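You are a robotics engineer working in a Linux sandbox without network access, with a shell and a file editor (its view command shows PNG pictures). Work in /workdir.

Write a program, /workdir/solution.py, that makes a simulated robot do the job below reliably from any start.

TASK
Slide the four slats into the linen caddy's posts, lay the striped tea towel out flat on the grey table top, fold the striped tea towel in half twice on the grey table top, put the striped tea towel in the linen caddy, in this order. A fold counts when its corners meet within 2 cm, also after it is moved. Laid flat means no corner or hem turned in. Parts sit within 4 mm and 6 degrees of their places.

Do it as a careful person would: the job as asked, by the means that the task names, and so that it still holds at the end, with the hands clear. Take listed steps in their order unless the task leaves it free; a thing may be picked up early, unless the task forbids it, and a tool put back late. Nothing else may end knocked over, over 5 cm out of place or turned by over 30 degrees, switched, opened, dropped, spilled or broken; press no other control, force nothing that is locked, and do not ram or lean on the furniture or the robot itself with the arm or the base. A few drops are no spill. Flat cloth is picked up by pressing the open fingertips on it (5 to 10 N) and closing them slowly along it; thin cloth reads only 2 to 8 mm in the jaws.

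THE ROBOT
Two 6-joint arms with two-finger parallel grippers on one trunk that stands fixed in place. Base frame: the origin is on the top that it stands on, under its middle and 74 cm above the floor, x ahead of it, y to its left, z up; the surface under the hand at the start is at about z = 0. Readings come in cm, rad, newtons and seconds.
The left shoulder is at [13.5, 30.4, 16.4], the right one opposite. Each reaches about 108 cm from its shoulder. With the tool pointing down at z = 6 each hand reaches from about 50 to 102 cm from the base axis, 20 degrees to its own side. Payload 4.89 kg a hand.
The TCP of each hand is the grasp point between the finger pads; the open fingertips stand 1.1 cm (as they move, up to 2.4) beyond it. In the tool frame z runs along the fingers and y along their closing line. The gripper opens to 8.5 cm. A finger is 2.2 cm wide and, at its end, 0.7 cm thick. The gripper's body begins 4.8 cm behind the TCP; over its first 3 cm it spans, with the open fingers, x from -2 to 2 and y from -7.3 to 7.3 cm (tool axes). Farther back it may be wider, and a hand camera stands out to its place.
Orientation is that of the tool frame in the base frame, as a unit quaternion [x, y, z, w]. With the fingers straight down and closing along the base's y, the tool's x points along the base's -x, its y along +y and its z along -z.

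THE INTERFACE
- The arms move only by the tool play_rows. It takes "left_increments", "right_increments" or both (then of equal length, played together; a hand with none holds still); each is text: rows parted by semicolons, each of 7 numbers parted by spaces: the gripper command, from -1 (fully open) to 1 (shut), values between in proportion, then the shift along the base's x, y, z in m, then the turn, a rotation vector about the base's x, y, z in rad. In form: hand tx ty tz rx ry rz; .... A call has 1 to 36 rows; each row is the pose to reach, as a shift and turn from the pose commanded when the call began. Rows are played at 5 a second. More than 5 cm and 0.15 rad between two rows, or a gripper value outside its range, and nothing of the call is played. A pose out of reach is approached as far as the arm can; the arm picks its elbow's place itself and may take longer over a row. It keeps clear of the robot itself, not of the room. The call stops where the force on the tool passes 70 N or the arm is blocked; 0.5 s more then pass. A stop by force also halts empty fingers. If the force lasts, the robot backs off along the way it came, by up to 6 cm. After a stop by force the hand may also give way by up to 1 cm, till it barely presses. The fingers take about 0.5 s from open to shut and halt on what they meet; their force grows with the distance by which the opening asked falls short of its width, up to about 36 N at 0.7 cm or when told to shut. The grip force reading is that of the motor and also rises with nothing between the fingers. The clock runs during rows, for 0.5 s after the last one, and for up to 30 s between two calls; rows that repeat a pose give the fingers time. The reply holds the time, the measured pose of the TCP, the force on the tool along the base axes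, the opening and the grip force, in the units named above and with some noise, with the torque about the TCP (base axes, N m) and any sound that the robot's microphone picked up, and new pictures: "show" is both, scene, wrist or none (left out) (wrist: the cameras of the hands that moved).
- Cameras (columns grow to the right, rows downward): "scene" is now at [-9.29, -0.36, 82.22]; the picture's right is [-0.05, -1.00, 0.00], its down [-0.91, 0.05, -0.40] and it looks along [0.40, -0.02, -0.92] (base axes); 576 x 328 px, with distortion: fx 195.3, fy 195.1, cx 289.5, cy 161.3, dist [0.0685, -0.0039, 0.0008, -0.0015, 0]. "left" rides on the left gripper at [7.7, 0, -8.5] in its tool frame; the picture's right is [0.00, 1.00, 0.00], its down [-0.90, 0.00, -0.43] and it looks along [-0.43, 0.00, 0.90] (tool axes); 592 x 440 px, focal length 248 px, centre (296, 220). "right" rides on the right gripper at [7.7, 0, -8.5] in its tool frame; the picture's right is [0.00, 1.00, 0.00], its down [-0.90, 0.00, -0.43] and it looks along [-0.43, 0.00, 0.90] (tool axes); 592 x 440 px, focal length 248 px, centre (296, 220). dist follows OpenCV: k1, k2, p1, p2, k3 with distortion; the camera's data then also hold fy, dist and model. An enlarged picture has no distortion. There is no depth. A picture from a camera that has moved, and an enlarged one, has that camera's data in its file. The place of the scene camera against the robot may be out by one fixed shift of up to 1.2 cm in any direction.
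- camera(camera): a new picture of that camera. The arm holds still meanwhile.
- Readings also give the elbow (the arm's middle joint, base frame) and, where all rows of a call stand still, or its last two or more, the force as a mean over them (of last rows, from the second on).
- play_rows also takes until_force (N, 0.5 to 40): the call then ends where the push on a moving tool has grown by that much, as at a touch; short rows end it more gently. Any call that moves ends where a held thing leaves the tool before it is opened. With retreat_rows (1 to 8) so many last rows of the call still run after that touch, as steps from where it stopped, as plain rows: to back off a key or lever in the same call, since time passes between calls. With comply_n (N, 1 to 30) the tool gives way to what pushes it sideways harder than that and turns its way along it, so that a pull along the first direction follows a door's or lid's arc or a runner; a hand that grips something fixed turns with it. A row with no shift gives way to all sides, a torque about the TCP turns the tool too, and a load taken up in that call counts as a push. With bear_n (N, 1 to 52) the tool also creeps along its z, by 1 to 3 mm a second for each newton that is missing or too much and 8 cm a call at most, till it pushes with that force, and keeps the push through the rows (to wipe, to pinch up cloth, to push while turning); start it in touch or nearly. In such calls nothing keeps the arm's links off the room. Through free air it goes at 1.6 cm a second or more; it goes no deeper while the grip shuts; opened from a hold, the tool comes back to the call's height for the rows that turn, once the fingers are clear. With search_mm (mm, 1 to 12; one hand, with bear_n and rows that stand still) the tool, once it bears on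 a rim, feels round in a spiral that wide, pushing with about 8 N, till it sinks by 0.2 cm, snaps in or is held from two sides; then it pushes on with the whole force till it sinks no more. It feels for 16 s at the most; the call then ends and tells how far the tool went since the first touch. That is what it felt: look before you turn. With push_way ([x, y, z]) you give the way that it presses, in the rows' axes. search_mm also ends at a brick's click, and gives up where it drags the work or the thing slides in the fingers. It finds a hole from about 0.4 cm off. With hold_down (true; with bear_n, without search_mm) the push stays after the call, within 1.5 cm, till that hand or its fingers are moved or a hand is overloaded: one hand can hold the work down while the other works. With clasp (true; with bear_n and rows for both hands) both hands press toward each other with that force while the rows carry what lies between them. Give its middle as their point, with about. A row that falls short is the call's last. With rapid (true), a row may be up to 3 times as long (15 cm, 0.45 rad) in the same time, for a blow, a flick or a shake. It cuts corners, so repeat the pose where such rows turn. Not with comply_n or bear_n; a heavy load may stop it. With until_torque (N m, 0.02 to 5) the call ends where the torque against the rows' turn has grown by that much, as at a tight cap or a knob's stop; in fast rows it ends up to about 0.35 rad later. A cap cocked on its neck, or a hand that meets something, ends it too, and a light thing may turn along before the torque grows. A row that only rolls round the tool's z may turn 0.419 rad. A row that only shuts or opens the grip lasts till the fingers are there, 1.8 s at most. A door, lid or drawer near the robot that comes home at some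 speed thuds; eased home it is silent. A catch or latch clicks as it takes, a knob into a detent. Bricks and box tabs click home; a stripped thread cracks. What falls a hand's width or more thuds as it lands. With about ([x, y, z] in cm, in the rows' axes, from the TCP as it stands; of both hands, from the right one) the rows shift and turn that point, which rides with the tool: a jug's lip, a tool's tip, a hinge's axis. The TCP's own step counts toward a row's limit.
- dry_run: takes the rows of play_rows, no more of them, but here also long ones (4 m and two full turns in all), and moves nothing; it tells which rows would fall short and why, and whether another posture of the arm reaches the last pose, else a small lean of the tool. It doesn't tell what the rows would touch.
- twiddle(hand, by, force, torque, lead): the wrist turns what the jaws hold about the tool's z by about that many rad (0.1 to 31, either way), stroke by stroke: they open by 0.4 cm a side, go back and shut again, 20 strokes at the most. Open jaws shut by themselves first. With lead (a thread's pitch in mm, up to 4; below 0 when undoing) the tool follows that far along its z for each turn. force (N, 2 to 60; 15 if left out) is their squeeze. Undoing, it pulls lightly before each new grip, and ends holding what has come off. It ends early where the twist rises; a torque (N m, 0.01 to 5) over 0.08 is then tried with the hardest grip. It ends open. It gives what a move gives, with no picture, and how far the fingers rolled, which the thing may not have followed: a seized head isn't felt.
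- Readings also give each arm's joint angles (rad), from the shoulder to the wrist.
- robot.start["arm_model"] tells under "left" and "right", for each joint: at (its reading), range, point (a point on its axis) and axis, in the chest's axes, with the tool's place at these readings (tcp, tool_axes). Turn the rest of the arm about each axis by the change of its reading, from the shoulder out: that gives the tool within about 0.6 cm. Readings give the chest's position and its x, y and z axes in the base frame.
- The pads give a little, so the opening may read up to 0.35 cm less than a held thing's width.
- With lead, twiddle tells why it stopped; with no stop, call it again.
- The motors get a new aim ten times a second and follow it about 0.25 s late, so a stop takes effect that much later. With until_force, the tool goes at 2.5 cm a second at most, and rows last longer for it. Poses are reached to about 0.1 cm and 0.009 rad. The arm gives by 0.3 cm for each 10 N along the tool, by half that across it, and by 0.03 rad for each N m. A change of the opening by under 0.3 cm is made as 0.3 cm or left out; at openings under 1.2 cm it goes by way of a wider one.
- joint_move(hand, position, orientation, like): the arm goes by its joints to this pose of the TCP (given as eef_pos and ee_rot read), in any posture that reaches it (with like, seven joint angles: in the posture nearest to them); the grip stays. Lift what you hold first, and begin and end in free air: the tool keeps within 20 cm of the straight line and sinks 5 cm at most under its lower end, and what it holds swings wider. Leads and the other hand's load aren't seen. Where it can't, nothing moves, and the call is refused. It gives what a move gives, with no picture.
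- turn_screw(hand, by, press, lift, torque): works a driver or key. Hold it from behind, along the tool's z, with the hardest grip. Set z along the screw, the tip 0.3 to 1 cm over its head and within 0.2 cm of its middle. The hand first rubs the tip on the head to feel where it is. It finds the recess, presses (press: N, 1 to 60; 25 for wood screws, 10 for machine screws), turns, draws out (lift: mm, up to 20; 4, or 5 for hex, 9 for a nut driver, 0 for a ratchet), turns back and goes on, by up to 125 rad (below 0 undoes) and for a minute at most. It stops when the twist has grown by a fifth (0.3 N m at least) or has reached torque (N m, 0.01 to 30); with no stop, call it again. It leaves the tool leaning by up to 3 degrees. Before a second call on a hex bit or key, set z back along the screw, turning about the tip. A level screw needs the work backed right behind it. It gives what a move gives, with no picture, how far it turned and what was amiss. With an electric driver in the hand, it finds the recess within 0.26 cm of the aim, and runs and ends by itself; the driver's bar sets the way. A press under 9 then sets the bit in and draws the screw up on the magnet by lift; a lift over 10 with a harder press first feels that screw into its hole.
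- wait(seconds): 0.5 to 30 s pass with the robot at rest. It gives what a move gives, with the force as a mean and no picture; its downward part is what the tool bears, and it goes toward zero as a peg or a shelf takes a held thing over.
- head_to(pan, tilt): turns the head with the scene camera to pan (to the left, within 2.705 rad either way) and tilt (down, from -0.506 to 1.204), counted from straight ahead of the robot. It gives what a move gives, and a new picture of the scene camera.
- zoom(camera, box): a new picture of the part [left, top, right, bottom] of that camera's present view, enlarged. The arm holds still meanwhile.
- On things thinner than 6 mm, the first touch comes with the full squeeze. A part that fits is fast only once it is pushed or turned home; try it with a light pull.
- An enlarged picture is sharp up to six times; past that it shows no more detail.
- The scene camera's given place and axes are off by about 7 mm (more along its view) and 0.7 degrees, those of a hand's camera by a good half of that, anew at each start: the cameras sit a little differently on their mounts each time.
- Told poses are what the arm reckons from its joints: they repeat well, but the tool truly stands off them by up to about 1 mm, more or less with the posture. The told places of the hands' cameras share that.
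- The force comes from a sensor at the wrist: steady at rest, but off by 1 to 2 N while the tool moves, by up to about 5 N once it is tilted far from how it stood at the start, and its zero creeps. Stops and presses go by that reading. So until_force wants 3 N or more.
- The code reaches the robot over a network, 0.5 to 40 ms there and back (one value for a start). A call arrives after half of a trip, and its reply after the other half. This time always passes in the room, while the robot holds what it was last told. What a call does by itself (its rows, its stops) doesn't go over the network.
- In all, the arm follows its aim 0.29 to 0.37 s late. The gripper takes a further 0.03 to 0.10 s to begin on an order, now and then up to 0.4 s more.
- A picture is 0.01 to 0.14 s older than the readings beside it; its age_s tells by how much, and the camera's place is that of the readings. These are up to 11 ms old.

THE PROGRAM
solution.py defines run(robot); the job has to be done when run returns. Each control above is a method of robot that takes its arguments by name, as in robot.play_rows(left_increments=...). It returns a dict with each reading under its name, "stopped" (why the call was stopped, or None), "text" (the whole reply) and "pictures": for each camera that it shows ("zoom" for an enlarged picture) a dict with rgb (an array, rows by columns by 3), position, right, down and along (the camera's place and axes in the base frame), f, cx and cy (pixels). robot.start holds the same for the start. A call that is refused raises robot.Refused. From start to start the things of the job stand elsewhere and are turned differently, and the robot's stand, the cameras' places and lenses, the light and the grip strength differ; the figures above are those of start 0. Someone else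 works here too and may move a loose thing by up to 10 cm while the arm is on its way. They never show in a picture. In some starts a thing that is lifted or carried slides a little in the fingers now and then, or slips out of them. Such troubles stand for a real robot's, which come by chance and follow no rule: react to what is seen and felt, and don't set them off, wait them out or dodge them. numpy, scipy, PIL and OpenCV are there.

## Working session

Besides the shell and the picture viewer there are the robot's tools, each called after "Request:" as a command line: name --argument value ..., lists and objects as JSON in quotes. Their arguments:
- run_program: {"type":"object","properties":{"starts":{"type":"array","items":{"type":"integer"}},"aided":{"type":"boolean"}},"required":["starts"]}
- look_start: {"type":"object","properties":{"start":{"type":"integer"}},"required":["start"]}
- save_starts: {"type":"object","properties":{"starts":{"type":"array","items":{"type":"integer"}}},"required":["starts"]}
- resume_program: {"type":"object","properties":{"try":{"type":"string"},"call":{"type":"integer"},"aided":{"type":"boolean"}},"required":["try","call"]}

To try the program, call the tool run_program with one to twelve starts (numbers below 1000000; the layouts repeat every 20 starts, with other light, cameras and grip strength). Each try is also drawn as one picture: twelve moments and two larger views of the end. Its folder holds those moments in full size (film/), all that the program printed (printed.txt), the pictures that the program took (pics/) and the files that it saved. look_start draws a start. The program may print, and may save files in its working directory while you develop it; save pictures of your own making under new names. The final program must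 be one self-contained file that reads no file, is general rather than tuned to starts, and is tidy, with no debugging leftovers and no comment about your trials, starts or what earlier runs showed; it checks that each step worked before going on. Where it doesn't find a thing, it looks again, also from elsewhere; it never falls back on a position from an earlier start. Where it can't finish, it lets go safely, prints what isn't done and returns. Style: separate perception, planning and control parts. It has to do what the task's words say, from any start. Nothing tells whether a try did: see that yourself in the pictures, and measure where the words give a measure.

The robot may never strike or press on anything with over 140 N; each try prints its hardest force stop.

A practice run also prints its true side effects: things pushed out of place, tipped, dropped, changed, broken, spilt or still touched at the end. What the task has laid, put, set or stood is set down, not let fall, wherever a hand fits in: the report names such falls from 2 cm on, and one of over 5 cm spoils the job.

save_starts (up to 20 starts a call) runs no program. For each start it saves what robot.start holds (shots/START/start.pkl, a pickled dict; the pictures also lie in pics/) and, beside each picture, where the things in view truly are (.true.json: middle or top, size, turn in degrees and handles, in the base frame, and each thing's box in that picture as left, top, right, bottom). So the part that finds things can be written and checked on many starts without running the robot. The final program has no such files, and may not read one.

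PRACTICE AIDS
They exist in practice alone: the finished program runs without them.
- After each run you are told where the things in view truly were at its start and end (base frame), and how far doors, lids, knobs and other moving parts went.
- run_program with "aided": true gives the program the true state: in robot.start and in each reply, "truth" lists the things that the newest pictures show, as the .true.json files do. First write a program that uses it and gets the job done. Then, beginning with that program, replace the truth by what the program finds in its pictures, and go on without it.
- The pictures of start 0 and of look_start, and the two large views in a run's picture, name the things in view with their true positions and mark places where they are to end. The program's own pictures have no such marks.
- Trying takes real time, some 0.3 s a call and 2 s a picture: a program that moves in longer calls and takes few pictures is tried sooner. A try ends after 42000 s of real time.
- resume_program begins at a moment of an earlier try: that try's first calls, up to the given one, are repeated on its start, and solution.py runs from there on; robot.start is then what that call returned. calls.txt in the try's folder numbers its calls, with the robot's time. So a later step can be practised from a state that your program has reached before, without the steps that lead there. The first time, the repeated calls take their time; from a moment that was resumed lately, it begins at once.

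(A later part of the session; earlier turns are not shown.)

```bash
cd /workdir; cat src/70_survey.py src/74_towel.py
```

```text
# ======================================================================================
# The job: keeping track of the caddy
# ======================================================================================

OUT_OF_SIGHT = {LEFT: hand_pose([58.0, 30.0, 36.0], 0.0), RIGHT: hand_pose([58.0, -12.0, 36.0], 0.0)}
OUT_OF_THE_WAY = {LEFT: hand_pose([48.0, 42.0, 30.0], 0.0), RIGHT: hand_pose([48.0, -42.0, 30.0], 0.0)}
WORK_AREA = block((45.0, -3.0), (30.0, 62.0), POST_TOP)


class CaddyWatch:
    """Knows where the caddy is, which of its sides are filled, and where the loose slats are."""

    def __init__(self, arms, cameras):
        self.arms, self.cameras = arms, cameras
        self.caddy = None
        self.filled = set()
        self.loose = []

    def seated(self, caddy=None):
        return [slots(caddy or self.caddy)[side] for side in sorted(self.filled)]

    def overview(self):
        self.arms.travel(OUT_OF_SIGHT)
        return self.cameras.look("scene", WORK_AREA)

    def view_from(self, hand, pose, points):
        self.arms.travel(OUT_OF_THE_WAY | {hand: pose})
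        self.arms.rest()
        return self.cameras.look(hand, points)

    def search(self):
        """Find the caddy roughly: from the head, or failing that from a hand."""
        caddy = spot_caddy(self.overview())
        for y in (10.0, 35.0, -15.0):
            caddy = caddy or spot_caddy(self.view_from(LEFT, viewpoint([45.0, y, 0.0], 0.0, 0.1, 46.0), WORK_AREA))
        if caddy is None:
            raise Setback("the caddy is not to be seen")
        self.caddy = self.turned_like_before(caddy)

    def turned_like_before(self, caddy):
        before = self.caddy.pose.yaw if self.caddy else 0.0
        return caddy.at(Pose(caddy.pose.place, spin(before + wrap(caddy.pose.yaw - before, np.pi))))

    def surroundings(self):
        return self.caddy.pose.outward(block((0.0, 0.0), CADDY_HALF + 2.5, POST_TOP))

    def sighting(self, view, freedom, held=()):
        """The caddy fitted to a picture, from where it was or else from where it is spotted."""
        for spot in (lambda _: self.caddy, spot_caddy):
            guess = spot(view)
            if guess is not None:
                guess = self.turned_like_before(guess)
                fit = fit_body([view], guess, freedom, [*self.seated(guess), *self.loose, *held])
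                if fit.agreement > 0.75:
                    return fit
        return None

    def calibrate(self, hand):
        """Look at the caddy from several sides to learn how this hand's camera is mounted."""
        sightings = []
        for yaw, aside in itertools.product((0.0, -np.pi / 2, -np.pi / 4), (15.0, -15.0)):
            yaw *= SIDE[hand]
            target = self.caddy.pose.place + at_height(aside * left_of(direction(yaw)), 3.0)
            if len(sightings) < 4 and within_reach(hand, target + [4.0, -4.0 * SIDE[hand], 0.0]):
                view = self.view_from(hand, viewpoint(target, yaw, 0.1, 36.0), self.surroundings())
                fit = self.sighting(view, NEARLY_ON_TABLE)
                sightings += fit.matches if fit else []
        if len(sightings) >= 3:
            correction, caddy, error = calibrate(sightings, self.caddy)
            if error < 0.6:
                self.cameras.corrections[hand], self.caddy = correction, caddy
                return
        raise Setback(f"the {hand} camera's views of the caddy don't agree")

    def measure(self, hand=LEFT, aside=0.0):
        """Look at the caddy from above and take its place from that."""
        for _ in range(2):
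            pose = viewpoint(self.caddy.pose.place + [0.0, aside, 3.0], 0.0, 0.1, 38.0)
            view = self.view_from(hand, pose, self.surroundings())
            fit = self.sighting(view, ON_TABLE)
            if fit:
                self.caddy = fit.body
                return view
            self.search()
        raise Setback("the caddy can't be made out clearly")

    def check_slats(self):
        """Measure the caddy and forget every slat that isn't where it should be."""
        view = self.measure(aside=5.0)
        for side in sorted(self.filled):
            slot = slots(self.caddy)[side]
            others = [self.caddy, *self.loose, *(slots(self.caddy)[other] for other in self.filled - {side})]
            fit = fit_body([view], slot, ON_TABLE / 20, others, 5)
            if fit.agreement < 0.5 or not sits_in(fit.body, slot):
                self.filled.remove(side)
        if self.loose:
            view = self.cameras.look(LEFT, np.concatenate([slat.corners() for slat in self.loose]))
            fits = [fit_body([view], slat, ON_TABLE / 10, self.beside(slat), 5) for slat in self.loose]
            self.loose = [slat for slat, fit in zip(self.loose, fits) if fit.agreement > 0.5]

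    def beside(self, slat):
        return [self.caddy, *self.seated(), *(other for other in self.loose if other is not slat)]

    def missing(self):
        """The lengths of the slats that aren't accounted for."""
        return set(Counter(map(slat_length, slots(self.caddy))) - Counter(map(slat_length, self.seated() + self.loose)))

    def inspect(self, place, yaw):
        """Look for slats round a place, from above it and from both sides of this direction."""
        middle, yaw = at_height(place, 2.0), easier_yaw(LEFT, place, yaw)
        poses = [viewpoint(middle + at_height(aside * left_of(direction(yaw))), yaw, 0.1, 37.0)
                 for aside in np.linspace(-18.0, 18.0, 13)]
        poses = [pose for pose in poses if within_reach(LEFT, pose.place)]
        if len(poses) < 5:
            return
        above = min(poses[2:-2], key=lambda pose: distance(pose.place, middle))
        views = [self.view_from(LEFT, pose, block(place, (18.0, 18.0), POST_TOP))
                 for pose in (poses[0], above, poses[-1])]
        for slat in find_slats(views, middle, self.caddy, self.seated() + self.loose, self.missing()):
            sides = {side for side, slot in enumerate(slots(self.caddy)) if sits_in(slat, slot)}
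            self.filled |= sides
            self.loose += [] if sides else [slat]

    def take_stock(self, last_seen=None):
        """Account for all four slats, looking first where one was last seen and then everywhere."""
        self.check_slats()
        if self.missing() and last_seen is not None:
            self.inspect(last_seen.place, last_seen.yaw)
        if self.missing():
            known = [*self.seated(), *self.loose]
            patches = spot_green(self.overview())
            patches.sort(key=lambda patch: any(slat.gap([at_height(patch[0], 3.0)]) < 3.0 for slat in known))
            for place, yaw in patches:
                if self.missing():
                    self.inspect(place, yaw)


# ======================================================================================
# The job: the towel
# ======================================================================================

NEAR_LEFT, FAR_LEFT, FAR_RIGHT, NEAR_RIGHT = range(4)
TUNE = dict(press=0.25, lay_z=0.5, lay_open=3.6, lay_sweep=4.0, fold_z=(0.9, 1.3), fold_open=3.0, fold_sweep=5.0, fold_bend=1.2,
            flap=(3.7, 3.7), stow_aside=1.3, stow_open=3.0, stow_sweep=0.5, rise=0.2)


class TowelFolder:
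    """Spreads the towel, folds it twice and lays it in the caddy."""

    def __init__(self, arms, cameras, watch):
        self.arms, self.cameras, self.watch = arms, cameras, watch
        self.room = None

    def overview(self, hand):
        """A picture of the free part of the table; the other hand stays put if it holds the towel."""
        side = self.watch.caddy.pose.place[1]
        pose = viewpoint([43.0, side - (41.0 if hand == RIGHT else 21.0), 0.0], 0.0, 0.15, 54.0)
        idle = {other: OUT_OF_THE_WAY[other] for other in HANDS if not self.holds(other)}
        self.arms.travel(idle | {hand: pose}, width=FULL_OPENING)
        self.arms.rest()
        return self.cameras.look(hand, block((47.0, side - 44.0), (28.0, 40.0), 0.0))

    def look(self, hand=RIGHT):
        view = self.overview(hand)
        self.room = self.room or find_room(view, self.watch.caddy)
        towel = Towel.seen_in(view, self.room)
        if towel is None:
            raise Setback("the towel is not to be seen")
        return towel

    def pinch(self, poses, width=PINCH_OPENING):
        """Press the open fingertips on the cloth and close them along it."""
        arms = self.arms
        arms.travel({hand: pose.shifted(1.5 * UP) for hand, pose in poses.items()}, width=width)
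        for hand in poses:
            arms.push(hand, -2.5 * UP, 4.0)
        parts = np.linspace(0.0, 1.0, 7)
        depths = TUNE['press'] - 0.06 * parts - 0.02 * (np.arange(len(parts)) % 2)
        arms.follow({hand: [arms.aims[hand].shifted(-depth * UP) for depth in depths] for hand in poses},
                    {hand: width * (1 - parts) for hand in poses})
        arms.shift(poses, 1.5 * UP)
        self.check_hold(poses)

    def holds(self, hand):
        return self.arms.widths[hand] == 0.0 and self.arms.opening(hand) > 0.06

    def check_hold(self, hands):
        if not all(map(self.holds, hands)):
            raise Setback("the towel is not in the fingers")

    def release(self, hands, width, sweep):
        """Open the jaws and stroke the cloth that was in them flat."""
        arms = self.arms
        arms.grip(hands, width)
        low = {hand: arms.aims[hand].shifted(at_height(sweep, TUNE['rise'])) for hand in hands}
        arms.move(low, {hand: pose.shifted(3.0 * UP) for hand, pose in low.items()}, step=1.5)

    def spread(self):
        for _ in range(5):
            towel = self.look()
            if towel.lies_flat():
                return towel
            try:
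                ends = hem_ends(towel, self.room)
                if ends:
                    self.pinch({hand: corner_pinch(hand, corner) for hand, corner in ends.items()})
                    self.lay_out()
                else:
                    self.find_hem(towel)
                self.release(HANDS, TUNE['lay_open'], np.array([-TUNE['lay_sweep'], 0.0]))
            except Setback as setback:
                print(f"Spreading the towel again: {setback}")
                self.let_go()
        raise Setback("the towel doesn't lie flat")

    def find_hem(self, towel):
        """Go from corner to corner, hand over hand, until the hands hold the two ends of a hem."""
        choice = first_hold(towel, self.room)
        if choice is None:
            raise Setback("the towel is out of reach")
        holder, held = choice
        self.pinch({holder: corner_pinch(holder, held)})
        self.trail(holder)
        for _ in range(3):
            self.check_hold([holder])
            free = OTHER[holder]
            corner = next_hold(self.look(free), self.room, free, self.arms.aims[holder].place)
            if corner is None:
                raise Setback("no second corner is within reach")
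            self.pinch({free: corner_pinch(free, corner)})
            if abs(self.lay_out() - HEM_SPAN) < 2.5:
                return
            if corner.is_true or not held.is_true:
                holder, held = free, corner
            self.release([OTHER[holder]], PINCH_OPENING, np.array([-TUNE['lay_sweep'], 0.0]))

    def trail(self, hand):
        """Let the towel hang from one hand and draw it out along the table."""
        arms, room = self.arms, self.room
        start, end = np.array([44.0, room.left - 6.0]), np.array([44.0, max(room.right + 4.0, room.left - 60.0)])
        while not within_reach(hand, end):
            end[1] += 1.0
        arms.move({hand: raised(arms.aims[hand], 30.0)}, {hand: tip_pose(start, 55.0, np.pi / 2)})
        self.shake([hand])
        arms.move({hand: tip_pose(end, 0.6, np.pi / 2)}, step=3.5)

    def shake(self, hands):
        swings = 4.8 * np.sin(np.arange(1, 13) * np.pi / 2)
        self.arms.follow({hand: [self.arms.aims[hand].shifted([swing, 0.0, 0.0]) for swing in swings] for hand in hands})
        self.arms.rest(1.5)

    def lay_out(self):
        """Stretch the towel between the hands and draw it over the far edge onto the table; returns their span."""
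        arms, room = self.arms, self.room
        near = spread_middle(room)[0] - TOWEL_SHORT / 2
        span = distance(arms.aims[LEFT].place, arms.aims[RIGHT].place) - 1.0

        def hands_at(x, height):
            left = room.left - CADDY_BERTH - PINCH_ASIDE
            return held_apart(np.array([x, left - max(span, HEM_SPAN) / 2]), span, height)

        arms.move({hand: raised(arms.aims[hand], 22.0) for hand in HANDS}, hands_at(near + 18.0, 36.0), step=3.5)
        arms.rest()
        slack = self.pull()
        while span < 52.0 and self.pull() < slack + 1.5:
            self.check_hold(HANDS)
            span += 1.2
            arms.move(hands_at(near + 18.0, 36.0))
        taut, span = span, span - 1.0
        arms.move(hands_at(near + 18.0, 36.0))
        self.shake(HANDS)
        self.check_hold(HANDS)
        beyond = room.far + 3.0
        while not within_reach(LEFT, hands_at(beyond + 3.0, 0.0)[LEFT].place):
            beyond -= 1.0
        arms.move(hands_at(beyond, 32.0), step=3.0)
        arms.rest()
        arms.move(hands_at(beyond - 3.0, 18.0), hands_at(near + 1.5, TUNE['lay_z']), step=2.5)
        self.check_hold(HANDS)
        return taut

    def pull(self):
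        """The force with which the towel draws the two hands together."""
        return (self.arms.force(RIGHT)[1] - self.arms.force(LEFT)[1]) / 2

    def corner_near(self, hand, place, outward):
        """The towel's outermost point round a place, as this hand's camera sees it."""
        towel = Towel.seen_in(self.cameras.look(hand, block(place, (11.0, 11.0), 0.0)), self.room)
        nearby = [point for point in towel.outline if distance(point, place) < 8.0] if towel else []
        if not nearby:
            raise Setback("the corner to fold on is not to be seen")
        return max(nearby, key=lambda point: point @ outward) + 0.15 * outward

    def fold_over(self, expected, way, number):
        """Bring the raised edge down on the two corners that lie about there."""
        arms = self.arms
        arms.rest()
        self.check_hold(HANDS)
        along = unit(expected[LEFT] - expected[RIGHT])
        targets = {hand: self.corner_near(hand, expected[hand], unit(way + SIDE[hand] * along)) for hand in HANDS}
        arms.follow(sweeping_paths(arms.aims, fold_releases(targets, way, TUNE['fold_z'][number], TUNE['flap'][number]), TUNE['fold_bend'], 2.0))
        self.check_hold(HANDS)
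        self.release(HANDS, TUNE['fold_open'], TUNE['fold_sweep'] * way)

    def fold_length(self, towel):
        """Raise the left end, which draws the right end within reach of both hands, and lay it on that."""
        arms, corners = self.arms, towel.oblong()
        pinches = edge_pinches({LEFT: corners[FAR_LEFT], RIGHT: corners[NEAR_LEFT]}, towel.middle)
        spacing = distance(*(pose.place for pose in pinches.values()))
        crease = np.array([spread_middle(self.room)[0], self.room.left - 3.5])
        self.pinch(pinches)
        arms.move(*(held_apart(crease + [0.0, y], spacing, z, -np.pi / 2) for y, z in ((0.0, 30.0), (-1.0, 20.0))), step=2.5)
        expected = {hand: crease + [SIDE[hand] * TOWEL_SHORT / 2, -TOWEL_LONG / 2] for hand in HANDS}
        self.fold_over(expected, np.array([0.0, -1.0]), 0)

    def fold_width(self, towel):
        """Lay the near hems on the far ones."""
        arms, corners = self.arms, towel.oblong()
        way = unit(corners[FAR_LEFT] + corners[FAR_RIGHT] - corners[NEAR_LEFT] - corners[NEAR_RIGHT])
        self.pinch(edge_pinches({LEFT: corners[NEAR_LEFT], RIGHT: corners[NEAR_RIGHT]}, towel.middle))
        arms.shift(HANDS, at_height(12.0 * way, 10.5), step=2.0)
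        self.fold_over({LEFT: corners[FAR_LEFT], RIGHT: corners[FAR_RIGHT]}, way, 1)

    def stow(self, towel):
        """Carry the folded towel by its hems, turn it lengthwise to the caddy and lay it in."""
        arms, corners, caddy = self.arms, towel.oblong(), self.watch.caddy.pose
        pinches = edge_pinches({LEFT: corners[FAR_LEFT], RIGHT: corners[FAR_RIGHT]}, towel.middle, {RIGHT: TUNE['stow_aside']})
        left, right = (pinches[hand].place[:2] for hand in HANDS)
        spacing, first_turn = distance(left, right), heading(left - right) - np.pi / 2
        turn = wrap(caddy.yaw, np.pi) + np.pi / 2
        way, middle = direction(turn), caddy.place[:2] + (TUNE['stow_aside'] - PINCH_ASIDE) / 2 * left_of(direction(turn))
        self.pinch(pinches, PINCH_OPENING + 0.6)
        start = (left + right) / 2 - 10.0 * direction(first_turn)
        arms.move(*(held_apart(start, spacing, z, first_turn) for z in (14.0, 24.0)), step=2.0)
        self.check_hold(HANDS)
        stages = [held_apart(start + part * (middle - 7.5 * way - start), spacing, 24.0, first_turn + part * (turn - first_turn))
                  for part in eased(18)]
        arms.follow({hand: [stage[hand] for stage in stages] for hand in HANDS})
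        self.check_hold(HANDS)
        arms.move(*(held_apart(middle + y * way, spacing, CADDY_FLOOR + z, turn) for y, z in ((-7.5, 14.0), (4.0, 1.0))), step=1.8)
        self.check_hold(HANDS)
        self.release(HANDS, TUNE['stow_open'], TUNE['stow_sweep'] * way)

    def let_go(self):
        """After a setback: lay down what is still held, and open both hands."""
        arms = self.arms
        for hand in sorted(HANDS, key=self.holds):
            if self.holds(hand) and not self.holds(OTHER[hand]) and arms.aims[hand].place[2] > FINGERTIP + 3.0:
                self.trail(hand)
            arms.grip([hand], PINCH_OPENING)
            arms.travel({hand: OUT_OF_THE_WAY[hand]})
```

```bash
cd /workdir; cat dev/base9.py; echo ------------; cat dev/base10.py | tail -n 120; echo -----; cat dev/lp.sh dev/lg.sh dev/peeks.py; tail -n 30 dev/x7.py
```

```text
SHOW_TOWEL = True
N = int(os.path.basename(os.getcwd())[:3])
@dataclass(frozen=True)
class Rail:
    middle: np.ndarray
    spacing: float
    height: float
    turn: float = 0.0
    toe: float = np.pi / 2
    @staticmethod
    def between(poses):
        left, right = (poses[hand].place for hand in HANDS)
        turn = wrap(heading(left - right) - np.pi / 2)
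        return Rail((left + right)[:2] / 2, distance(left, right), (left + right)[2] / 2 - FINGERTIP, turn, np.mean([abs(wrap(hand_yaw(poses[h]) - turn)) for h in HANDS]))
    def poses(self):
        return {hand: tip_pose(self.middle + SIDE[hand] * self.spacing / 2 * left_of(direction(self.turn)), self.height, self.turn - SIDE[hand] * self.toe) for hand in HANDS}
    def numbers(self):
        return np.r_[self.middle, self.spacing, self.height, self.turn, self.toe]
    def moved(self, back, height):
        return replace(self, middle=self.middle + back * direction(self.turn), height=height)
def rail_paths(rails, step):
    stages = []
    for a, b in zip(rails, rails[1:]):
        change = b.numbers() - a.numbers()
        rows = max(np.linalg.norm(change[:4]) + abs(change[4]) * a.spacing / 2, 32 * np.abs(change[4:]).sum()) / step
        for part in eased(rows):
            x, y, *rest = a.numbers() + part * change
            stages.append(Rail(np.array([x, y]), *rest).poses())
    return {hand: [stage[hand] for stage in stages] for hand in HANDS}
def describe(t, tag):
    log('TOWEL', tag, 'area %.2f' % (t.area / 1350), 'size', t.size(), 'uneven %.1f' % t.unevenness(), 'oblong', t.oblong().round(1).tolist()); return t
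_look = TowelFolder.look
TowelFolder.look = lambda self, *a: describe(_look(self, *a), '')
def peek(self, hands=HANDS):
    for h in hands: self.cameras.look(h, self.arms.pose(h).outward(block((1, 0), (4, 8), 0.1) + [0, 0, 3]))
def scene(self):
    m = Rail.between(self.arms.aims); self.cameras.look('scene', block(m.middle, (22, 26), m.height + 4))
def carry(self, *rails, step=2.5):
    s = self.arms.follow(rail_paths([Rail.between(self.arms.aims), *rails], step))
    if s: raise Setback(s)
    self.check_hold(HANDS)
def run(robot):
    try: go(robot)
    except Setback as e: print('FAILED', e)
def setup(robot):
    robot = prepared(robot); arms = Arms(robot); cams = Cameras(robot, arms); watch = CaddyWatch(arms, cams)
    cams.corrections[LEFT] = np.array([0.1855311370001148, 0.6363435080982724, -0.09748756785998249, -0.00168070632743552, 0.004189659541022817, -0.0069116379815663785])
    cams.corrections[RIGHT] = np.array([0.19112100426210593, -0.241395678374685, 0.28310448218549716, -0.0007959129251565775, 0.00205269980932993, 0.003400883933600777])
    watch.caddy = caddy_body(Pose(np.array([46.42, 8.08, 0]), spin(np.radians(0.83))))
    if seed() == 2:
        cams.corrections[LEFT] = np.array([0.13554866676066388, -0.049106308005222296, -0.3200754148910142, 0.0006797379406269778, 0.005971330252512671, 0.001101897146836067])
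        cams.corrections[RIGHT] = np.array([0.06415596591885174, 0.1032520377822253, -0.3943691659255608, 0.00035289282853893857, -0.0025488754512740836, -0.000725277284488535])
        watch.caddy = caddy_body(Pose(np.array([46.91, 7.62, 0]), spin(np.radians(0.47))))
    f = TowelFolder(arms, cams, watch); f.room = Room(67.14, -71.05, watch.caddy)
    for h in HANDS: log('CORR', h, *cams.corrections[h])
    log(P); return f
def quick(f): return describe(Towel.seen_in(f.cameras.look(RIGHT, block((47.0, -36.0), (28.0, 40.0), 0.0)), f.room), '')
def touch(arms, h):
    for _ in range(3):
        arms.push(h, -3.0 * UP, 4.0)
        if arms.pose(h).place[2] - tip_reach(arms.widths[h]) < 1.2: return
def beak(self, spots, w, r):
    arms = self.arms
    arms.travel({h: p.shifted(0.8 * UP) for h, p in spots.items()}, width=w)
    for h in spots: touch(arms, h)
    widths = np.r_[np.linspace(w, 3.2, int((w - 3.2) / 0.45) + 1), 2.3, 1.4, 0.0]; parts = 1 - widths / w
    paths = {h: [arms.aims[h].shifted(at_height(r * part * direction(hand_yaw(spots[h])), tip_reach(x) - tip_reach(w) - P['press'])) for part, x in zip(parts, widths)] for h in spots}
    arms.follow(paths, {h: widths for h in spots})
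    arms.shift(spots, 2.0 * UP); peek(self, spots); self.check_hold(spots)
def rake_pose(pin, outward, yaw, width, dip, height):
    roll = min(dip / (width + 0.35), 0.1)
    tilt = Rotation.from_rotvec(roll * at_height(left_of(outward)))
    tip = at_height(pin, height)
    return Pose(tip + tilt.apply(at_height(width / 2 * outward, tip_reach(width))), tilt * spin(yaw) * FINGERS_DOWN)
def rake(self, spots, L, out, dip):
    arms = self.arms; w = L + out
    def pose(h, width, height): e, o, yaw = spots[h]; return rake_pose(e - L * o, o, yaw, width, dip, height)
    arms.travel({h: pose(h, w, 2.2) for h in spots}, width=w)
    level = {}
    for h in spots:
        arms.push(h, -3.0 * UP, 4.0); level[h] = arms.aims[h].place[2] - pose(h, w, 0).place[2]
    log('LEVEL', level); peek(self, spots)
    widths = np.linspace(w, 1.0, int((w - 1.0) / 0.5) + 1)
    ws = [w, w, *widths, widths[-1]]; cmd = [w, w, w, *widths]
    arms.follow({h: [pose(h, x, level[h] - 0.22) for x in ws] for h in spots}, {h: cmd for h in spots}); peek(self, spots)
    arms.grip(spots, 0.0)
    arms.shift(spots, 1.5 * UP); self.check_hold(spots)

def relay(self, towel, ks, toe):
    arms, room, c = self.arms, self.room, towel.oblong(); spots = {}
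    for h, k in zip(HANDS, ks):
        d = unit(unit(c[k - 1] - c[k]) + unit(c[(k + 1) % 4] - c[k])); spots[h] = tip_pose(c[k] + 1.6 * d, 0.0, heading(d))
    beak(self, spots, 5.4, 0.6)
    rail = Rail.between(arms.aims); y = room.left - 3.3 - 23.0
    carry(self, replace(rail, middle=np.array([48.0, y]), height=32.0), Rail(np.array([room.far + 3, y]), 44.0, 31.0, 0.0, toe), step=3.0); arms.rest()
    carry(self, Rail(np.array([room.far, y]), 44.0, 16.0, 0.0, toe), Rail(np.array([30.0, y]), 44.0, 0.4, 0.0, toe)); peek(self)
    arms.grip(HANDS, 3.4); arms.shift(HANDS, 4 * UP, step=1.5); peek(self)
def fold(self, towel, n):
    arms, room, c = self.arms, self.room, towel.oblong()
    size = towel.size(); drop, breadth = (size[1] + size[3]) / 4, (size[0] + size[2]) / 2
    near, far = (c[NEAR_LEFT] + c[NEAR_RIGHT]) / 2, (c[FAR_LEFT] + c[FAR_RIGHT]) / 2
    way = unit(far - near); a = P['aside'][n]; near, far = near + a[1] * way, far - a[0] * way
    while reach_to_spare(LEFT, at_height(far, CLEAR_HEIGHT)) < 0: far = far - 0.2 * way
    rail = Rail((near + far) / 2 + P['off'][n] * left_of(way), distance(near, far), 0.0, heading(way) - np.pi / 2)
    P['press'] = 0.25; beak(self, rail.poses(), P['w'][n], 0.0)
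    y = room.left - 3.0 - breadth / 2
    up = replace(rail, middle=np.array([rail.middle[0], max(y - 3, rail.middle[1])]), height=drop + 2.0)
    carry(self, up, step=2.0); scene(self)
    out = Rail(np.array([room.far + 3.0, y]), rail.spacing, drop + 2.0)
    while reach_to_spare(LEFT, out.poses()[LEFT].place) < 0: out = replace(out, middle=out.middle - [0.5, 0])
    carry(self, replace(out, middle=np.array([50.0, y])), out); arms.rest(); scene(self)
    carry(self, replace(out, middle=out.middle - [2.0, 0], height=drop * 0.4), replace(out, middle=np.array([P['x'][n], y]), height=P['z'][n]), step=2.0)
    peek(self, [LEFT]); arms.grip(HANDS, 3.0)
    if n == 0: arms.shift(HANDS, [-5.0, 0, 0.2], step=1.5)
    self.last = Rail.between(arms.aims); arms.shift(HANDS, 4 * UP, step=1.5); peek(self)
def stow(self, towel):
    arms, caddy = self.arms, self.watch.caddy.pose
    rail = replace(self.last, height=0.8)
    beak(self, rail.poses(), P['w'][2], 0.0)
    goal = Rail(caddy.place[:2], rail.spacing, 0.0, wrap(caddy.yaw, np.pi) - np.pi / 2).moved(-5.5, CADDY_FLOOR + 0.9)
    carry(self, rail.moved(8.0, 12.0), rail.moved(8.0, 22.0), goal.moved(19.0, 22.0)); scene(self)
    carry(self, goal.moved(18.5, 12.0), goal.moved(10.0, 7.0), goal, step=1.5); scene(self)
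    arms.grip(HANDS, 2.5); arms.shift(HANDS, 8 * UP, step=1.5); peek(self)
------------
    def poses(self):
        return {hand: tip_pose(self.middle + SIDE[hand] * self.spacing / 2 * left_of(direction(self.turn)), self.height, self.turn - SIDE[hand] * self.toe) for hand in HANDS}
    def numbers(self):
        return np.r_[self.middle, self.spacing, self.height, self.turn, self.toe]
    def moved(self, back, height):
        return replace(self, middle=self.middle + back * direction(self.turn), height=height)
def rail_paths(rails, step):
    stages = []
    for a, b in zip(rails, rails[1:]):
        change = b.numbers() - a.numbers()
        rows = max(np.linalg.norm(change[:4]) + abs(change[4]) * a.spacing / 2, 32 * np.abs(change[4:]).sum()) / step
        for part in eased(rows):
            x, y, *rest = a.numbers() + part * change
            stages.append(Rail(np.array([x, y]), *rest).poses())
    return {hand: [stage[hand] for stage in stages] for hand in HANDS}
def describe(t, tag):
    log('TOWEL', tag, 'area %.2f' % (t.area / 1350), 'size', t.size(), 'uneven %.1f' % t.unevenness(), 'oblong', t.oblong().round(1).tolist()); return t
_look = TowelFolder.look
TowelFolder.look = lambda self, *a: describe(_look(self, *a), '')
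def peek(self, hands=HANDS):
    for h in hands: self.cameras.look(h, self.arms.pose(h).outward(block((1, 0), (4, 8), 0.1) + [0, 0, 3]))
def scene(self):
    m = Rail.between(self.arms.aims); self.cameras.look('scene', block(m.middle, (22, 26), m.height + 4))
def carry(self, *rails, step=2.5):
    s = self.arms.follow(rail_paths([Rail.between(self.arms.aims), *rails], step))
    if s: raise Setback(s)
    self.check_hold(HANDS)
def run(robot):
    try: go(robot)
    except Setback as e: print('FAILED', e)
def setup(robot):
    robot = prepared(robot); arms = Arms(robot); cams = Cameras(robot, arms); watch = CaddyWatch(arms, cams)
    cams.corrections[LEFT] = np.array([0.1855311370001148, 0.6363435080982724, -0.09748756785998249, -0.00168070632743552, 0.004189659541022817, -0.0069116379815663785])
    cams.corrections[RIGHT] = np.array([0.19112100426210593, -0.241395678374685, 0.28310448218549716, -0.0007959129251565775, 0.00205269980932993, 0.003400883933600777])
    watch.caddy = caddy_body(Pose(np.array([46.42, 8.08, 0]), spin(np.radians(0.83))))
    if seed() == 2:
        cams.corrections[LEFT] = np.array([0.13554866676066388, -0.049106308005222296, -0.3200754148910142, 0.0006797379406269778, 0.005971330252512671, 0.001101897146836067])
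        cams.corrections[RIGHT] = np.array([0.06415596591885174, 0.1032520377822253, -0.3943691659255608, 0.00035289282853893857, -0.0025488754512740836, -0.000725277284488535])
        watch.caddy = caddy_body(Pose(np.array([46.91, 7.62, 0]), spin(np.radians(0.47))))
    f = TowelFolder(arms, cams, watch); f.room = Room(67.14, -71.05, watch.caddy)
    for h in HANDS: log('CORR', h, *cams.corrections[h])
    log(P); return f
def quick(f): return describe(Towel.seen_in(f.cameras.look(RIGHT, block((47.0, -36.0), (28.0, 40.0), 0.0)), f.room), '')
def touch(arms, h):
    for _ in range(3):
        arms.push(h, -3.0 * UP, 4.0)
        if arms.pose(h).place[2] - tip_reach(arms.widths[h]) < 1.2: return
def beak(self, spots, w, r):
    arms = self.arms
    arms.travel({h: p.shifted(0.8 * UP) for h, p in spots.items()}, width=w)
    for h in spots: touch(arms, h)
    widths = np.r_[np.linspace(w, 3.2, int((w - 3.2) / 0.45) + 1), 2.3, 1.4, 0.0]; parts = 1 - widths / w
    paths = {h: [arms.aims[h].shifted(at_height(r * part * direction(hand_yaw(spots[h])), tip_reach(x) - tip_reach(w) - P['press'])) for part, x in zip(parts, widths)] for h in spots}
    arms.follow(paths, {h: widths for h in spots})
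    arms.shift(spots, 2.0 * UP); peek(self, spots); self.check_hold(spots)
def rake_pose(pin, outward, yaw, width, dip, height):
    roll = min(dip / (width + 0.35), 0.1)
    tilt = Rotation.from_rotvec(roll * at_height(left_of(outward)))
    tip = at_height(pin, height)
    return Pose(tip + tilt.apply(at_height(width / 2 * outward, tip_reach(width))), tilt * spin(yaw) * FINGERS_DOWN)
def rake(self, spots, L, out, dip):
    arms = self.arms; w = L + out
    def pose(h, width, height): e, o, yaw = spots[h]; return rake_pose(e - L * o, o, yaw, width, dip, height)
    arms.travel({h: pose(h, w, 2.2) for h in spots}, width=w)
    level = {}
    for h in spots:
        arms.push(h, -3.0 * UP, 4.0); level[h] = arms.aims[h].place[2] - pose(h, w, 0).place[2]
    log('LEVEL', level); peek(self, spots)
    widths = np.linspace(w, 1.0, int((w - 1.0) / 0.5) + 1)
    ws = [w, w, *widths, widths[-1]]; cmd = [w, w, w, *widths]
    arms.follow({h: [pose(h, x, level[h] - 0.22) for x in ws] for h in spots}, {h: cmd for h in spots}); peek(self, spots)
    arms.grip(spots, 0.0)
    arms.shift(spots, 1.5 * UP); self.check_hold(spots)

def relay(self, towel, ks, toe):
    arms, room, c = self.arms, self.room, towel.oblong(); spots = {}
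    for h, k in zip(HANDS, ks):
        d = unit(unit(c[k - 1] - c[k]) + unit(c[(k + 1) % 4] - c[k])); spots[h] = tip_pose(c[k] + 1.6 * d, 0.0, heading(d))
    beak(self, spots, 5.4, 0.6)
    rail = Rail.between(arms.aims); y = room.left - 3.3 - 23.0
    carry(self, replace(rail, middle=np.array([48.0, y]), height=32.0), Rail(np.array([room.far + 3, y]), 44.0, 31.0, 0.0, toe), step=3.0); arms.rest()
    carry(self, Rail(np.array([room.far, y]), 44.0, 16.0, 0.0, toe), Rail(np.array([30.0, y]), 44.0, 0.4, 0.0, toe)); peek(self)
    arms.grip(HANDS, 3.4); arms.shift(HANDS, 4 * UP, step=1.5); peek(self)

def side_middle(towel, a, b):
    """The point halfway along the outline between two of its corners."""
    o = towel.outline; i, j = (int(np.argmin(np.linalg.norm(o - p, axis=1))) for p in (a, b)); n = len(o)
    return o[(i + int(round(wrap(j - i, n) / 2))) % n]
def foldB1(self, towel):
    arms, room, c = self.arms, self.room, towel.oblong()
    left, right = side_middle(towel, c[NEAR_LEFT], c[FAR_LEFT]), side_middle(towel, c[NEAR_RIGHT], c[FAR_RIGHT])
    log('TEST', left, (c[NEAR_LEFT] + c[FAR_LEFT]) / 2, right, (c[NEAR_RIGHT] + c[FAR_RIGHT]) / 2)
    rail = Rail((left + right) / 2, distance(left, right) - 2 * P['aside1'], 0.0, heading(left - right) - np.pi / 2)
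    beak(self, rail.poses(), P['w'][0], 0.0)
    y = room.left - 4.0 - 23.0
    out = Rail(np.array([room.far + 3.0, y]), rail.spacing, 18.0)
    carry(self, replace(rail, height=18.0), out); arms.rest(); scene(self)
    carry(self, out.moved(-2.0, 6.0), replace(out, middle=np.array([42.0, y]), height=0.6), step=2.0)
    arms.grip(HANDS, 3.0); arms.shift(HANDS, [-5.0, 0, 0.2], step=1.5); arms.shift(HANDS, 4 * UP, step=1.5)
def foldB2(self, towel):
    arms, room, c = self.arms, self.room, towel.oblong()
    near, far = side_middle(towel, c[NEAR_LEFT], c[NEAR_RIGHT]), side_middle(towel, c[FAR_LEFT], c[FAR_RIGHT])
    way = unit(far - near); spot = far - P['aside2'] * way + P['off'] * left_of(way)
    beak(self, {RIGHT: tip_pose(spot, 0.0, heading(way))}, P['w'][1], 0.0)
    def at(x, z): return {RIGHT: tip_pose([x, -25.0], z, np.pi / 2)}
    def see(): self.cameras.look('scene', block(arms.aims[RIGHT].place, (18, 18), 26))
    arms.move({RIGHT: raised(arms.aims[RIGHT], 28.0)}, step=2.0); see()
    arms.move(at(room.far + 4, 25.0), step=2.5); arms.rest(); see()
    arms.move(at(room.far + 2, 9.0), at(38.0, 0.9), step=2.0); peek(self, [RIGHT])
    arms.grip([RIGHT], 3.0); arms.shift([RIGHT], 4 * UP, step=1.5); peek(self, [RIGHT])
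def stowB(self, towel):
    arms, caddy = self.arms, self.watch.caddy.pose
    beak(self, {RIGHT: tip_pose([38.0, -25.0], 0.8, np.pi / 2)}, P['w'][2], 0.0)
    a = wrap(caddy.yaw, np.pi)
    def at(d, z): return {RIGHT: tip_pose(caddy.place[:2] + d * direction(a), z, a + np.pi / 2)}
    start = arms.aims[RIGHT]
    arms.move({RIGHT: start.shifted([10, 0, 16])}, {RIGHT: start.shifted([10, 0, 28])}, at(18.0, 30.0), step=2.0)
    self.cameras.look('scene', block(arms.aims[RIGHT].place, (18, 18), 30))
    arms.move(at(17.5, 16.0), at(8.0, 8.0), at(-7.0, 5.0), at(-9.7, CADDY_FLOOR + 0.9), step=1.8); peek(self, [RIGHT])
    arms.grip([RIGHT], 2.0); arms.shift([RIGHT], 8 * UP, step=1.5)
-----
#!/bin/bash
# compact: truth at pictures, targets, towel
grep -h "PIC\|TARGETS\|TOWEL\|STAGE\|NOTE\|TEST\|/grip\|beak/shift\|SETBACK" /workdir/runs/$1/log.txt | grep -v "prepared\|stops so far" | sed 's/PIC [a-z]* go//; s/\/look//g; s/ T\[[^]]*\]//g; s/ F\[[^]]*\]//g; s/array//g; s/t=[0-9.]* go//' | uniq -f2 | cut -c1-${2:-170}
#!/bin/bash
# lg.sh run from to
awk -v a=$2 -v b=$3 '/^#/{n=substr($1,2)+0} n>=a&&n<=b' /workdir/runs/$1/log.txt | grep -v "peek" | sed 's/ T\[[^]]*\]//g; s/stopped in row//; s/the force on the tool changed.*//' | cut -c1-${4:-210}
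import sys; sys.path.insert(0,'/workdir/dev')
from lib import *
ims=[];names=[]
for a in sys.argv[3:]:
    run,lo,hi=a.split(':')
    for p in pics(run,sys.argv[2]):
        if int(lo)<=int(p)<=int(hi):
            im=rec(run,p)['pic']['rgb'][...,::-1]; w=1560//int(sys.argv[1]); ims.append(cv2.resize(im,(w,w*im.shape[0]//im.shape[1]),interpolation=cv2.INTER_AREA)); names.append(run.split('start')[1]+':'+p)
mont(ims,int(sys.argv[1]),'/workdir/v/a.png',1,names)
    carry(self, replace(rail, height=18.0), out); arms.rest(); scene(self)
    carry(self, out.moved(-2.0, 6.0), replace(out, middle=np.array([42.0, y]), height=0.6), step=2.0)
    arms.grip(HANDS, 3.0); arms.shift(HANDS, [-5.0, 0, 0.2], step=1.5); arms.shift(HANDS, 4 * UP, step=1.5)
def foldB2(self, towel):
    arms, room, c = self.arms, self.room, towel.oblong()
    near, far = side_middle(towel, c[NEAR_LEFT], c[NEAR_RIGHT]), side_middle(towel, c[FAR_LEFT], c[FAR_RIGHT])
    way = unit(far - near); spot = far - P['aside2'] * way + P['off'] * left_of(way)
    beak(self, {RIGHT: tip_pose(spot, 0.0, heading(way))}, P['w'][1], 0.0)
    def at(x, z): return {RIGHT: tip_pose([x, -25.0], z, np.pi / 2)}
    def see(): self.cameras.look('scene', block(arms.aims[RIGHT].place, (18, 18), 26))
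    arms.move({RIGHT: raised(arms.aims[RIGHT], 28.0)}, step=2.0); see()
    arms.move(at(room.far + 4, 25.0), step=2.5); arms.rest(); see()
    arms.move(at(room.far + 2, 9.0), at(38.0, 0.9), step=2.0); peek(self, [RIGHT])
    arms.grip([RIGHT], 3.0); arms.shift([RIGHT], 4 * UP, step=1.5); peek(self, [RIGHT])
def stowB(self, towel):
    arms, caddy = self.arms, self.watch.caddy.pose
    beak(self, {RIGHT: tip_pose([38.0, -25.0], 0.8, np.pi / 2)}, P['w'][2], 0.0)
    a = wrap(caddy.yaw, np.pi)
    def at(d, z): return {RIGHT: tip_pose(caddy.place[:2] + d * direction(a), z, a + np.pi / 2)}
    start = arms.aims[RIGHT]
    arms.move({RIGHT: start.shifted([10, 0, 16])}, {RIGHT: start.shifted([10, 0, 28])}, at(18.0, 30.0), step=2.0)
    self.cameras.look('scene', block(arms.aims[RIGHT].place, (18, 18), 30))
    arms.move(at(17.5, 16.0), at(8.0, 8.0), at(-7.0, 5.0), at(-9.7, CADDY_FLOOR + 0.9), step=1.8); peek(self, [RIGHT])
    arms.grip([RIGHT], 2.0); arms.shift([RIGHT], 8 * UP, step=1.5)
P = dict(press=0.22, aside1=2.2, aside2=7.5, w=(4.6, 4.7, 4.0), off=0.0)
def go(robot):
    f = setup(robot); t = quick(f)
    foldB1(f, t); t = f.look(); log('STAGE fold1')
    foldB2(f, t); t = f.look(); log('STAGE fold2')
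    stowB(f, t); f.watch.view_from(RIGHT, viewpoint(f.watch.caddy.pose.place, 0.0, 0.1, 42.0), f.watch.surroundings())
```

```bash
cd /workdir; cat src/72_slats.py; cat dev/x5.py; cat dev/x3.py; bash dev/lp.sh 047 2>&1 | tail -n 20; ls runs/047_start2 | head -30
```

```text
# ======================================================================================
# The job: the slats
# ======================================================================================

class SlatFitter:
    """Slides the slats into the posts with the left hand."""

    def __init__(self, arms, cameras, watch):
        self.arms, self.cameras, self.watch = arms, cameras, watch
        self.last_seen = None

    def fit_all(self):
        watch = self.watch
        for _ in range(16):
            watch.take_stock(self.last_seen)
            empty = {side: slot for side, slot in enumerate(slots(watch.caddy)) if side not in watch.filled}
            if not empty:
                return
            choices = [(slat, slat_grasp(slat, watch.beside(slat)), side) for slat in watch.loose
                       for side, slot in empty.items() if slat_length(slot) == slat_length(slat)]
            if not choices:
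                raise Setback("a slat is not to be found")
            slat, grasp, side = min(choices, key=lambda choice: distance(choice[0].pose.place, watch.caddy.pose.place))
            try:
                self.advance(slat, grasp, side)
            except Setback as setback:
                print(f"Trying a slat again: {setback}")
                self.let_go()
        raise Setback("a slat won't go into its posts")

    def advance(self, slat, grasp, side):
        """Bring a slat one step nearer: free it, lay it flat, stand it up or slide it in."""
        grasp = self.approach(slat, grasp)
        held = grasp.pose.inward(self.last_seen.place)
        if grasp.room < 0.0 and not grasp.by_faces:
            self.draw_clear(slat, grasp)
            return
        self.pick(slat, grasp)
        if grasp.by_faces:
            self.slide_in(slat, held, side)
        elif grasp.lean > 1.25 and self.arms.opening(LEFT) > SLAT_HEIGHT - 0.4:
            self.stand_up(held)
        else:
            self.set_on_floor(LEFT, held)

    def approach(self, slat, grasp):
        """Stop over the slat and make sure that it is still there."""
        others = self.watch.beside(slat)
        self.watch.loose = [other for other in self.watch.loose if other is not slat]
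        self.last_seen = slat.pose
        self.arms.travel({LEFT: grasp.pose.shifted(12.0 * UP)}, width=grasp.width)
        fit = fit_body([self.cameras.look(LEFT, slat.corners())], slat, ON_TABLE / 10, others, 6)
        if fit.agreement < 0.35:
            raise Setback("the slat has been moved")
        if grasp.lean > 0.1:
            return grasp
        self.last_seen = fit.body.pose
        return slat_grasp(fit.body, others)

    def pick(self, slat, grasp):
        arms = self.arms
        arms.move({LEFT: grasp.pose.nudged([0.0, 0.0, -4.5, 0.0, 0.0, 0.0])})
        if arms.push(LEFT, grasp.pose.place - arms.aims[LEFT].place, 5.0, step=0.5):
            if distance(arms.pose(LEFT).place, grasp.pose.place) > (1.5 if grasp.by_faces else 0.4):
                raise Setback("the fingers don't get round the slat")
            arms.shift([LEFT], 0.25 * UP)
        arms.grip([LEFT], 0.0)
        self.check_hold(LEFT)
        self.carry(LEFT, arms.aims[LEFT].shifted((CARRY_HEIGHT - slat.corners()[:, 2].min()) * UP))

    def holds(self, hand):
        return self.arms.widths[hand] == 0.0 and self.arms.opening(hand) > SLAT_THICKNESS / 2

    def check_hold(self, hand):
        if not self.holds(hand):
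            raise Setback("the slat is not in the fingers")

    def carry(self, hand, *poses):
        try:
            self.arms.move(*({hand: pose} for pose in poses), step=3.0)
        finally:
            self.last_seen = self.arms.pose(hand)
        self.check_hold(hand)

    def slide_in(self, slat, held, side):
        arms, watch = self.arms, self.watch
        home = holding_pose(LEFT, held, slots(watch.caddy)[side].pose, arms.aims[LEFT].yaw + np.pi)
        inward = unit(at_height(watch.caddy.pose.place - slots(watch.caddy)[side].pose.place))
        self.carry(LEFT, home.shifted(3.0 * inward + (CARRY_HEIGHT - CADDY_FLOOR) * UP))
        in_hand = slat.at(arms.pose(LEFT) * Pose(held, FINGERS_DOWN))
        view = self.cameras.look(LEFT, watch.surroundings())
        fit = fit_body([view], watch.caddy, ON_TABLE / 10, [in_hand, *watch.seated()], 5)
        if fit.agreement < 0.3 or distance(fit.body.pose.place, watch.caddy.pose.place) > 0.25:
            watch.measure()
            home = holding_pose(LEFT, held, slots(watch.caddy)[side].pose, home.yaw + np.pi)
        self.carry(LEFT, home.shifted((CARRY_HEIGHT - CADDY_FLOOR) * UP))
        self.find_grooves(home)
        arms.push(LEFT, (home.place[2] - 0.6 - arms.aims[LEFT].place[2]) * UP, 10.0, step=0.4)
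        self.release(LEFT)
        watch.filled.add(side)

    def find_grooves(self, home):
        """Lower the slat gently, a little to one side or the other until it enters both posts."""
        arms = self.arms
        rim = home.shifted((POST_TOP - CADDY_FLOOR) * UP)
        arms.push(LEFT, (rim.place[2] + 0.35 - arms.aims[LEFT].place[2]) * UP, 4.0)
        for along, across, turn in GROOVE_SEARCH:
            self.check_hold(LEFT)
            height = max(arms.aims[LEFT].place[2] + 0.15, rim.place[2] + 0.4)
            goal = raised(rim.nudged([along, across, 0.0, 0.0, 0.0, turn]), height)
            arms.move({LEFT: goal})
            arms.trim(LEFT, goal)
            if not arms.push(LEFT, (rim.place[2] - 1.2 - height) * UP, 3.5, step=0.2):
                return
            arms.shift([LEFT], 0.2 * UP)
        raise Setback("the slat doesn't enter the grooves")

    def release(self, hand):
        self.arms.grip([hand], min(self.arms.opening(hand) + SLAT_OPENING - SLAT_THICKNESS, FULL_OPENING))
        self.arms.move({hand: raised(self.arms.aims[hand], CLEAR_HEIGHT)}, step=3.0)

    def set_on_floor(self, hand, held):
        """Set a slat down slantwise in the middle of the caddy, where there is room all round it."""
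        spot = self.watch.caddy.pose * Pose((CARRY_HEIGHT + SLAT_HEIGHT / 2) * UP, spin(0.55))
        self.carry(hand, holding_pose(hand, held, spot, self.arms.aims[hand].yaw + np.pi))
        self.arms.push(hand, -(CARRY_HEIGHT + SLAT_HEIGHT / 2) * UP, 4.0, step=0.4)
        self.release(hand)

    def stand_up(self, held):
        """Pass a slat that is held flat to the right hand, which stands it on its edge."""
        arms = self.arms
        place = at_height(self.watch.caddy.pose.place, CARRY_HEIGHT + SLAT_HEIGHT / 2)
        giver, taker = handover_poses(place, held)
        self.carry(LEFT, giver)
        taken, taker = taker.inward(place), arms.pose(LEFT) * giver.inverse() * taker
        arms.move({RIGHT: taker.nudged([0.0, 0.0, -7.0, 0.0, 0.0, 0.0])}, width=SLAT_OPENING + 1.0)
        arms.push(RIGHT, taker.place - arms.aims[RIGHT].place, 5.0, step=0.5)
        arms.grip([RIGHT], 0.0)
        self.check_hold(RIGHT)
        arms.grip([LEFT], SLAT_HEIGHT + 1.5)
        arms.move({LEFT: arms.aims[LEFT].nudged([0.0, 0.0, -8.0, 0.0, 0.0, 0.0])}, {LEFT: OUT_OF_THE_WAY[LEFT]})
        self.set_on_floor(RIGHT, taken)

    def draw_clear(self, slat, grasp):
        """Slide a lying slat away from its neighbours with the fingertips."""
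        arms, others = self.arms, self.watch.beside(slat)
        ways = [side * at_height(left_of(direction(slat.pose.yaw))) for side in (-1, 1)]
        way = max(ways, key=lambda each: min(thing.gap([at_height(slat.pose.place + 4 * each, 4.0)]) for thing in others))
        arms.move({LEFT: Pose(slat.pose.place + (FINGERTIP + 3.0) * UP, grasp.pose.turn)}, width=0.5)
        arms.push(LEFT, -4.0 * UP, 4.0)
        arms.shift([LEFT], -0.1 * UP)
        arms.push(LEFT, 3.0 * way, 8.0)
        self.release(LEFT)

    def let_go(self):
        """After a setback: empty hands draw back, and a slat that is still held is set down."""
        arms = self.arms
        holder = next((hand for hand in HANDS if self.holds(hand)), None)
        for hand in set(HANDS) - {holder}:
            if arms.aims[hand].place[2] < 2 * CLEAR_HEIGHT:
                arms.grip([hand], max(arms.widths[hand], SLAT_OPENING))
                arms.move({hand: arms.aims[hand].nudged([0.0, 0.0, -8.0, 0.0, 0.0, 0.0])})
            if holder:
                arms.travel({hand: OUT_OF_THE_WAY[hand]})
        if holder:
            try:
                self.set_on_floor(holder, np.array([0.0, 0.0, SLAT_HEIGHT / 2 - SLAT_BITE]))
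            except Setback:
                self.release(holder)
SHOW_TOWEL = True
trace(None, 'find_room', 'hem_ends', 'first_hold', 'next_hold'); trace(TowelFolder, 'corner_near', 'lay_out')
def describe(t, tag):
    log('TOWEL', tag, 'area %.2f' % (t.area / 1350), 'size', t.size(), 'uneven %.1f' % t.unevenness(), 'oblong', t.oblong().round(1).tolist(), [(c.place.round(1).tolist(), round(float(c.score), 2)) for c in t.corners if c.score > 0.3]); return t
_look = TowelFolder.look
TowelFolder.look = lambda self, *a: describe(_look(self, *a), '')
_release = TowelFolder.release
def peek(self, hands):
    for h in hands: self.cameras.look(h, self.arms.pose(h).outward(block((0, 0), (3, 7), 0.1) + [0, 0, 3]))
def release(self, hands, width, sweep):
    peek(self, hands); self.arms.grip(hands, width); peek(self, hands); _release(self, hands, width, sweep)
TowelFolder.release = release
def run(robot):
    try: go(robot)
    except Setback as e: print('FAILED', e)
def go(robot):
    robot = prepared(robot); arms = Arms(robot); cams = Cameras(robot, arms); watch = CaddyWatch(arms, cams)
    arms.grip(HANDS, 2.2)
    watch.search(); watch.calibrate(LEFT); watch.calibrate(RIGHT)
    f = TowelFolder(arms, cams, watch)
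    for h in HANDS: log('CORR', h, *cams.corrections[h])
    t = f.spread(); log('STAGE flat')
    f.fold_length(t); t = f.look(); log('STAGE fold1')
    f.fold_width(t); t = f.look(); log('STAGE fold2')
    f.stow(t); watch.view_from(RIGHT, viewpoint(watch.caddy.pose.place, 0.0, 0.1, 42.0), watch.surroundings()); log('STAGE stowed')
trace(None, 'fit_body', 'find_slats', 'spot_green', 'calibrate', 'spot_caddy'); trace(SlatFitter, 'approach', 'advance')
DROPS = 2
def run(robot):
    robot = prepared(robot); arms = Arms(robot); cams = Cameras(robot, arms); watch = CaddyWatch(arms, cams)
    rng = np.random.default_rng(seed()); when = set(rng.choice(5, DROPS, replace=False).tolist()); count = [0]
    slide = SlatFitter.slide_in
    def dropping(self, slat, held, side):
        count[0] += 1
        if count[0] - 1 in when:
            home = holding_pose(LEFT, held, slots(watch.caddy)[side].pose, arms.aims[LEFT].yaw + np.pi)
            inward = unit(at_height(watch.caddy.pose.place - slots(watch.caddy)[side].pose.place))
            path = straight_paths(arms.aims, {LEFT: home.shifted(3 * inward + (CARRY_HEIGHT - CADDY_FLOOR) * UP)}, 3)[LEFT]; n = int((len(path) - 2) * rng.uniform(0.05, 1))
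            arms.follow({LEFT: path[:n + 2]}, {LEFT: [0] * n + [3] * 2}); self.last_seen = arms.pose(LEFT); raise Setback('on purpose')
        return slide(self, slat, held, side)
    SlatFitter.slide_in = dropping
    arms.grip(HANDS, 2.2)
    watch.search(); watch.calibrate(LEFT)
    try: SlatFitter(arms, cams, watch).fit_all(); print('DONE')
    except Setback as e: print('FAILED', e)
grep: /workdir/runs/047/log.txt: No such file or directory
calls.txt
film
film.png
log.txt
pics
printed.txt
snap_002.pkl
snap_003.pkl
snap_004.pkl
snap_005.pkl
snap_011.pkl
snap_012.pkl
snap_015.pkl
snap_022.pkl
snap_027.pkl
snap_029.pkl
snap_032.pkl
snap_034.pkl
snap_037.pkl
snap_040.pkl
snap_045.pkl
snap_048.pkl
snap_051.pkl
snap_056.pkl
solution.py
```

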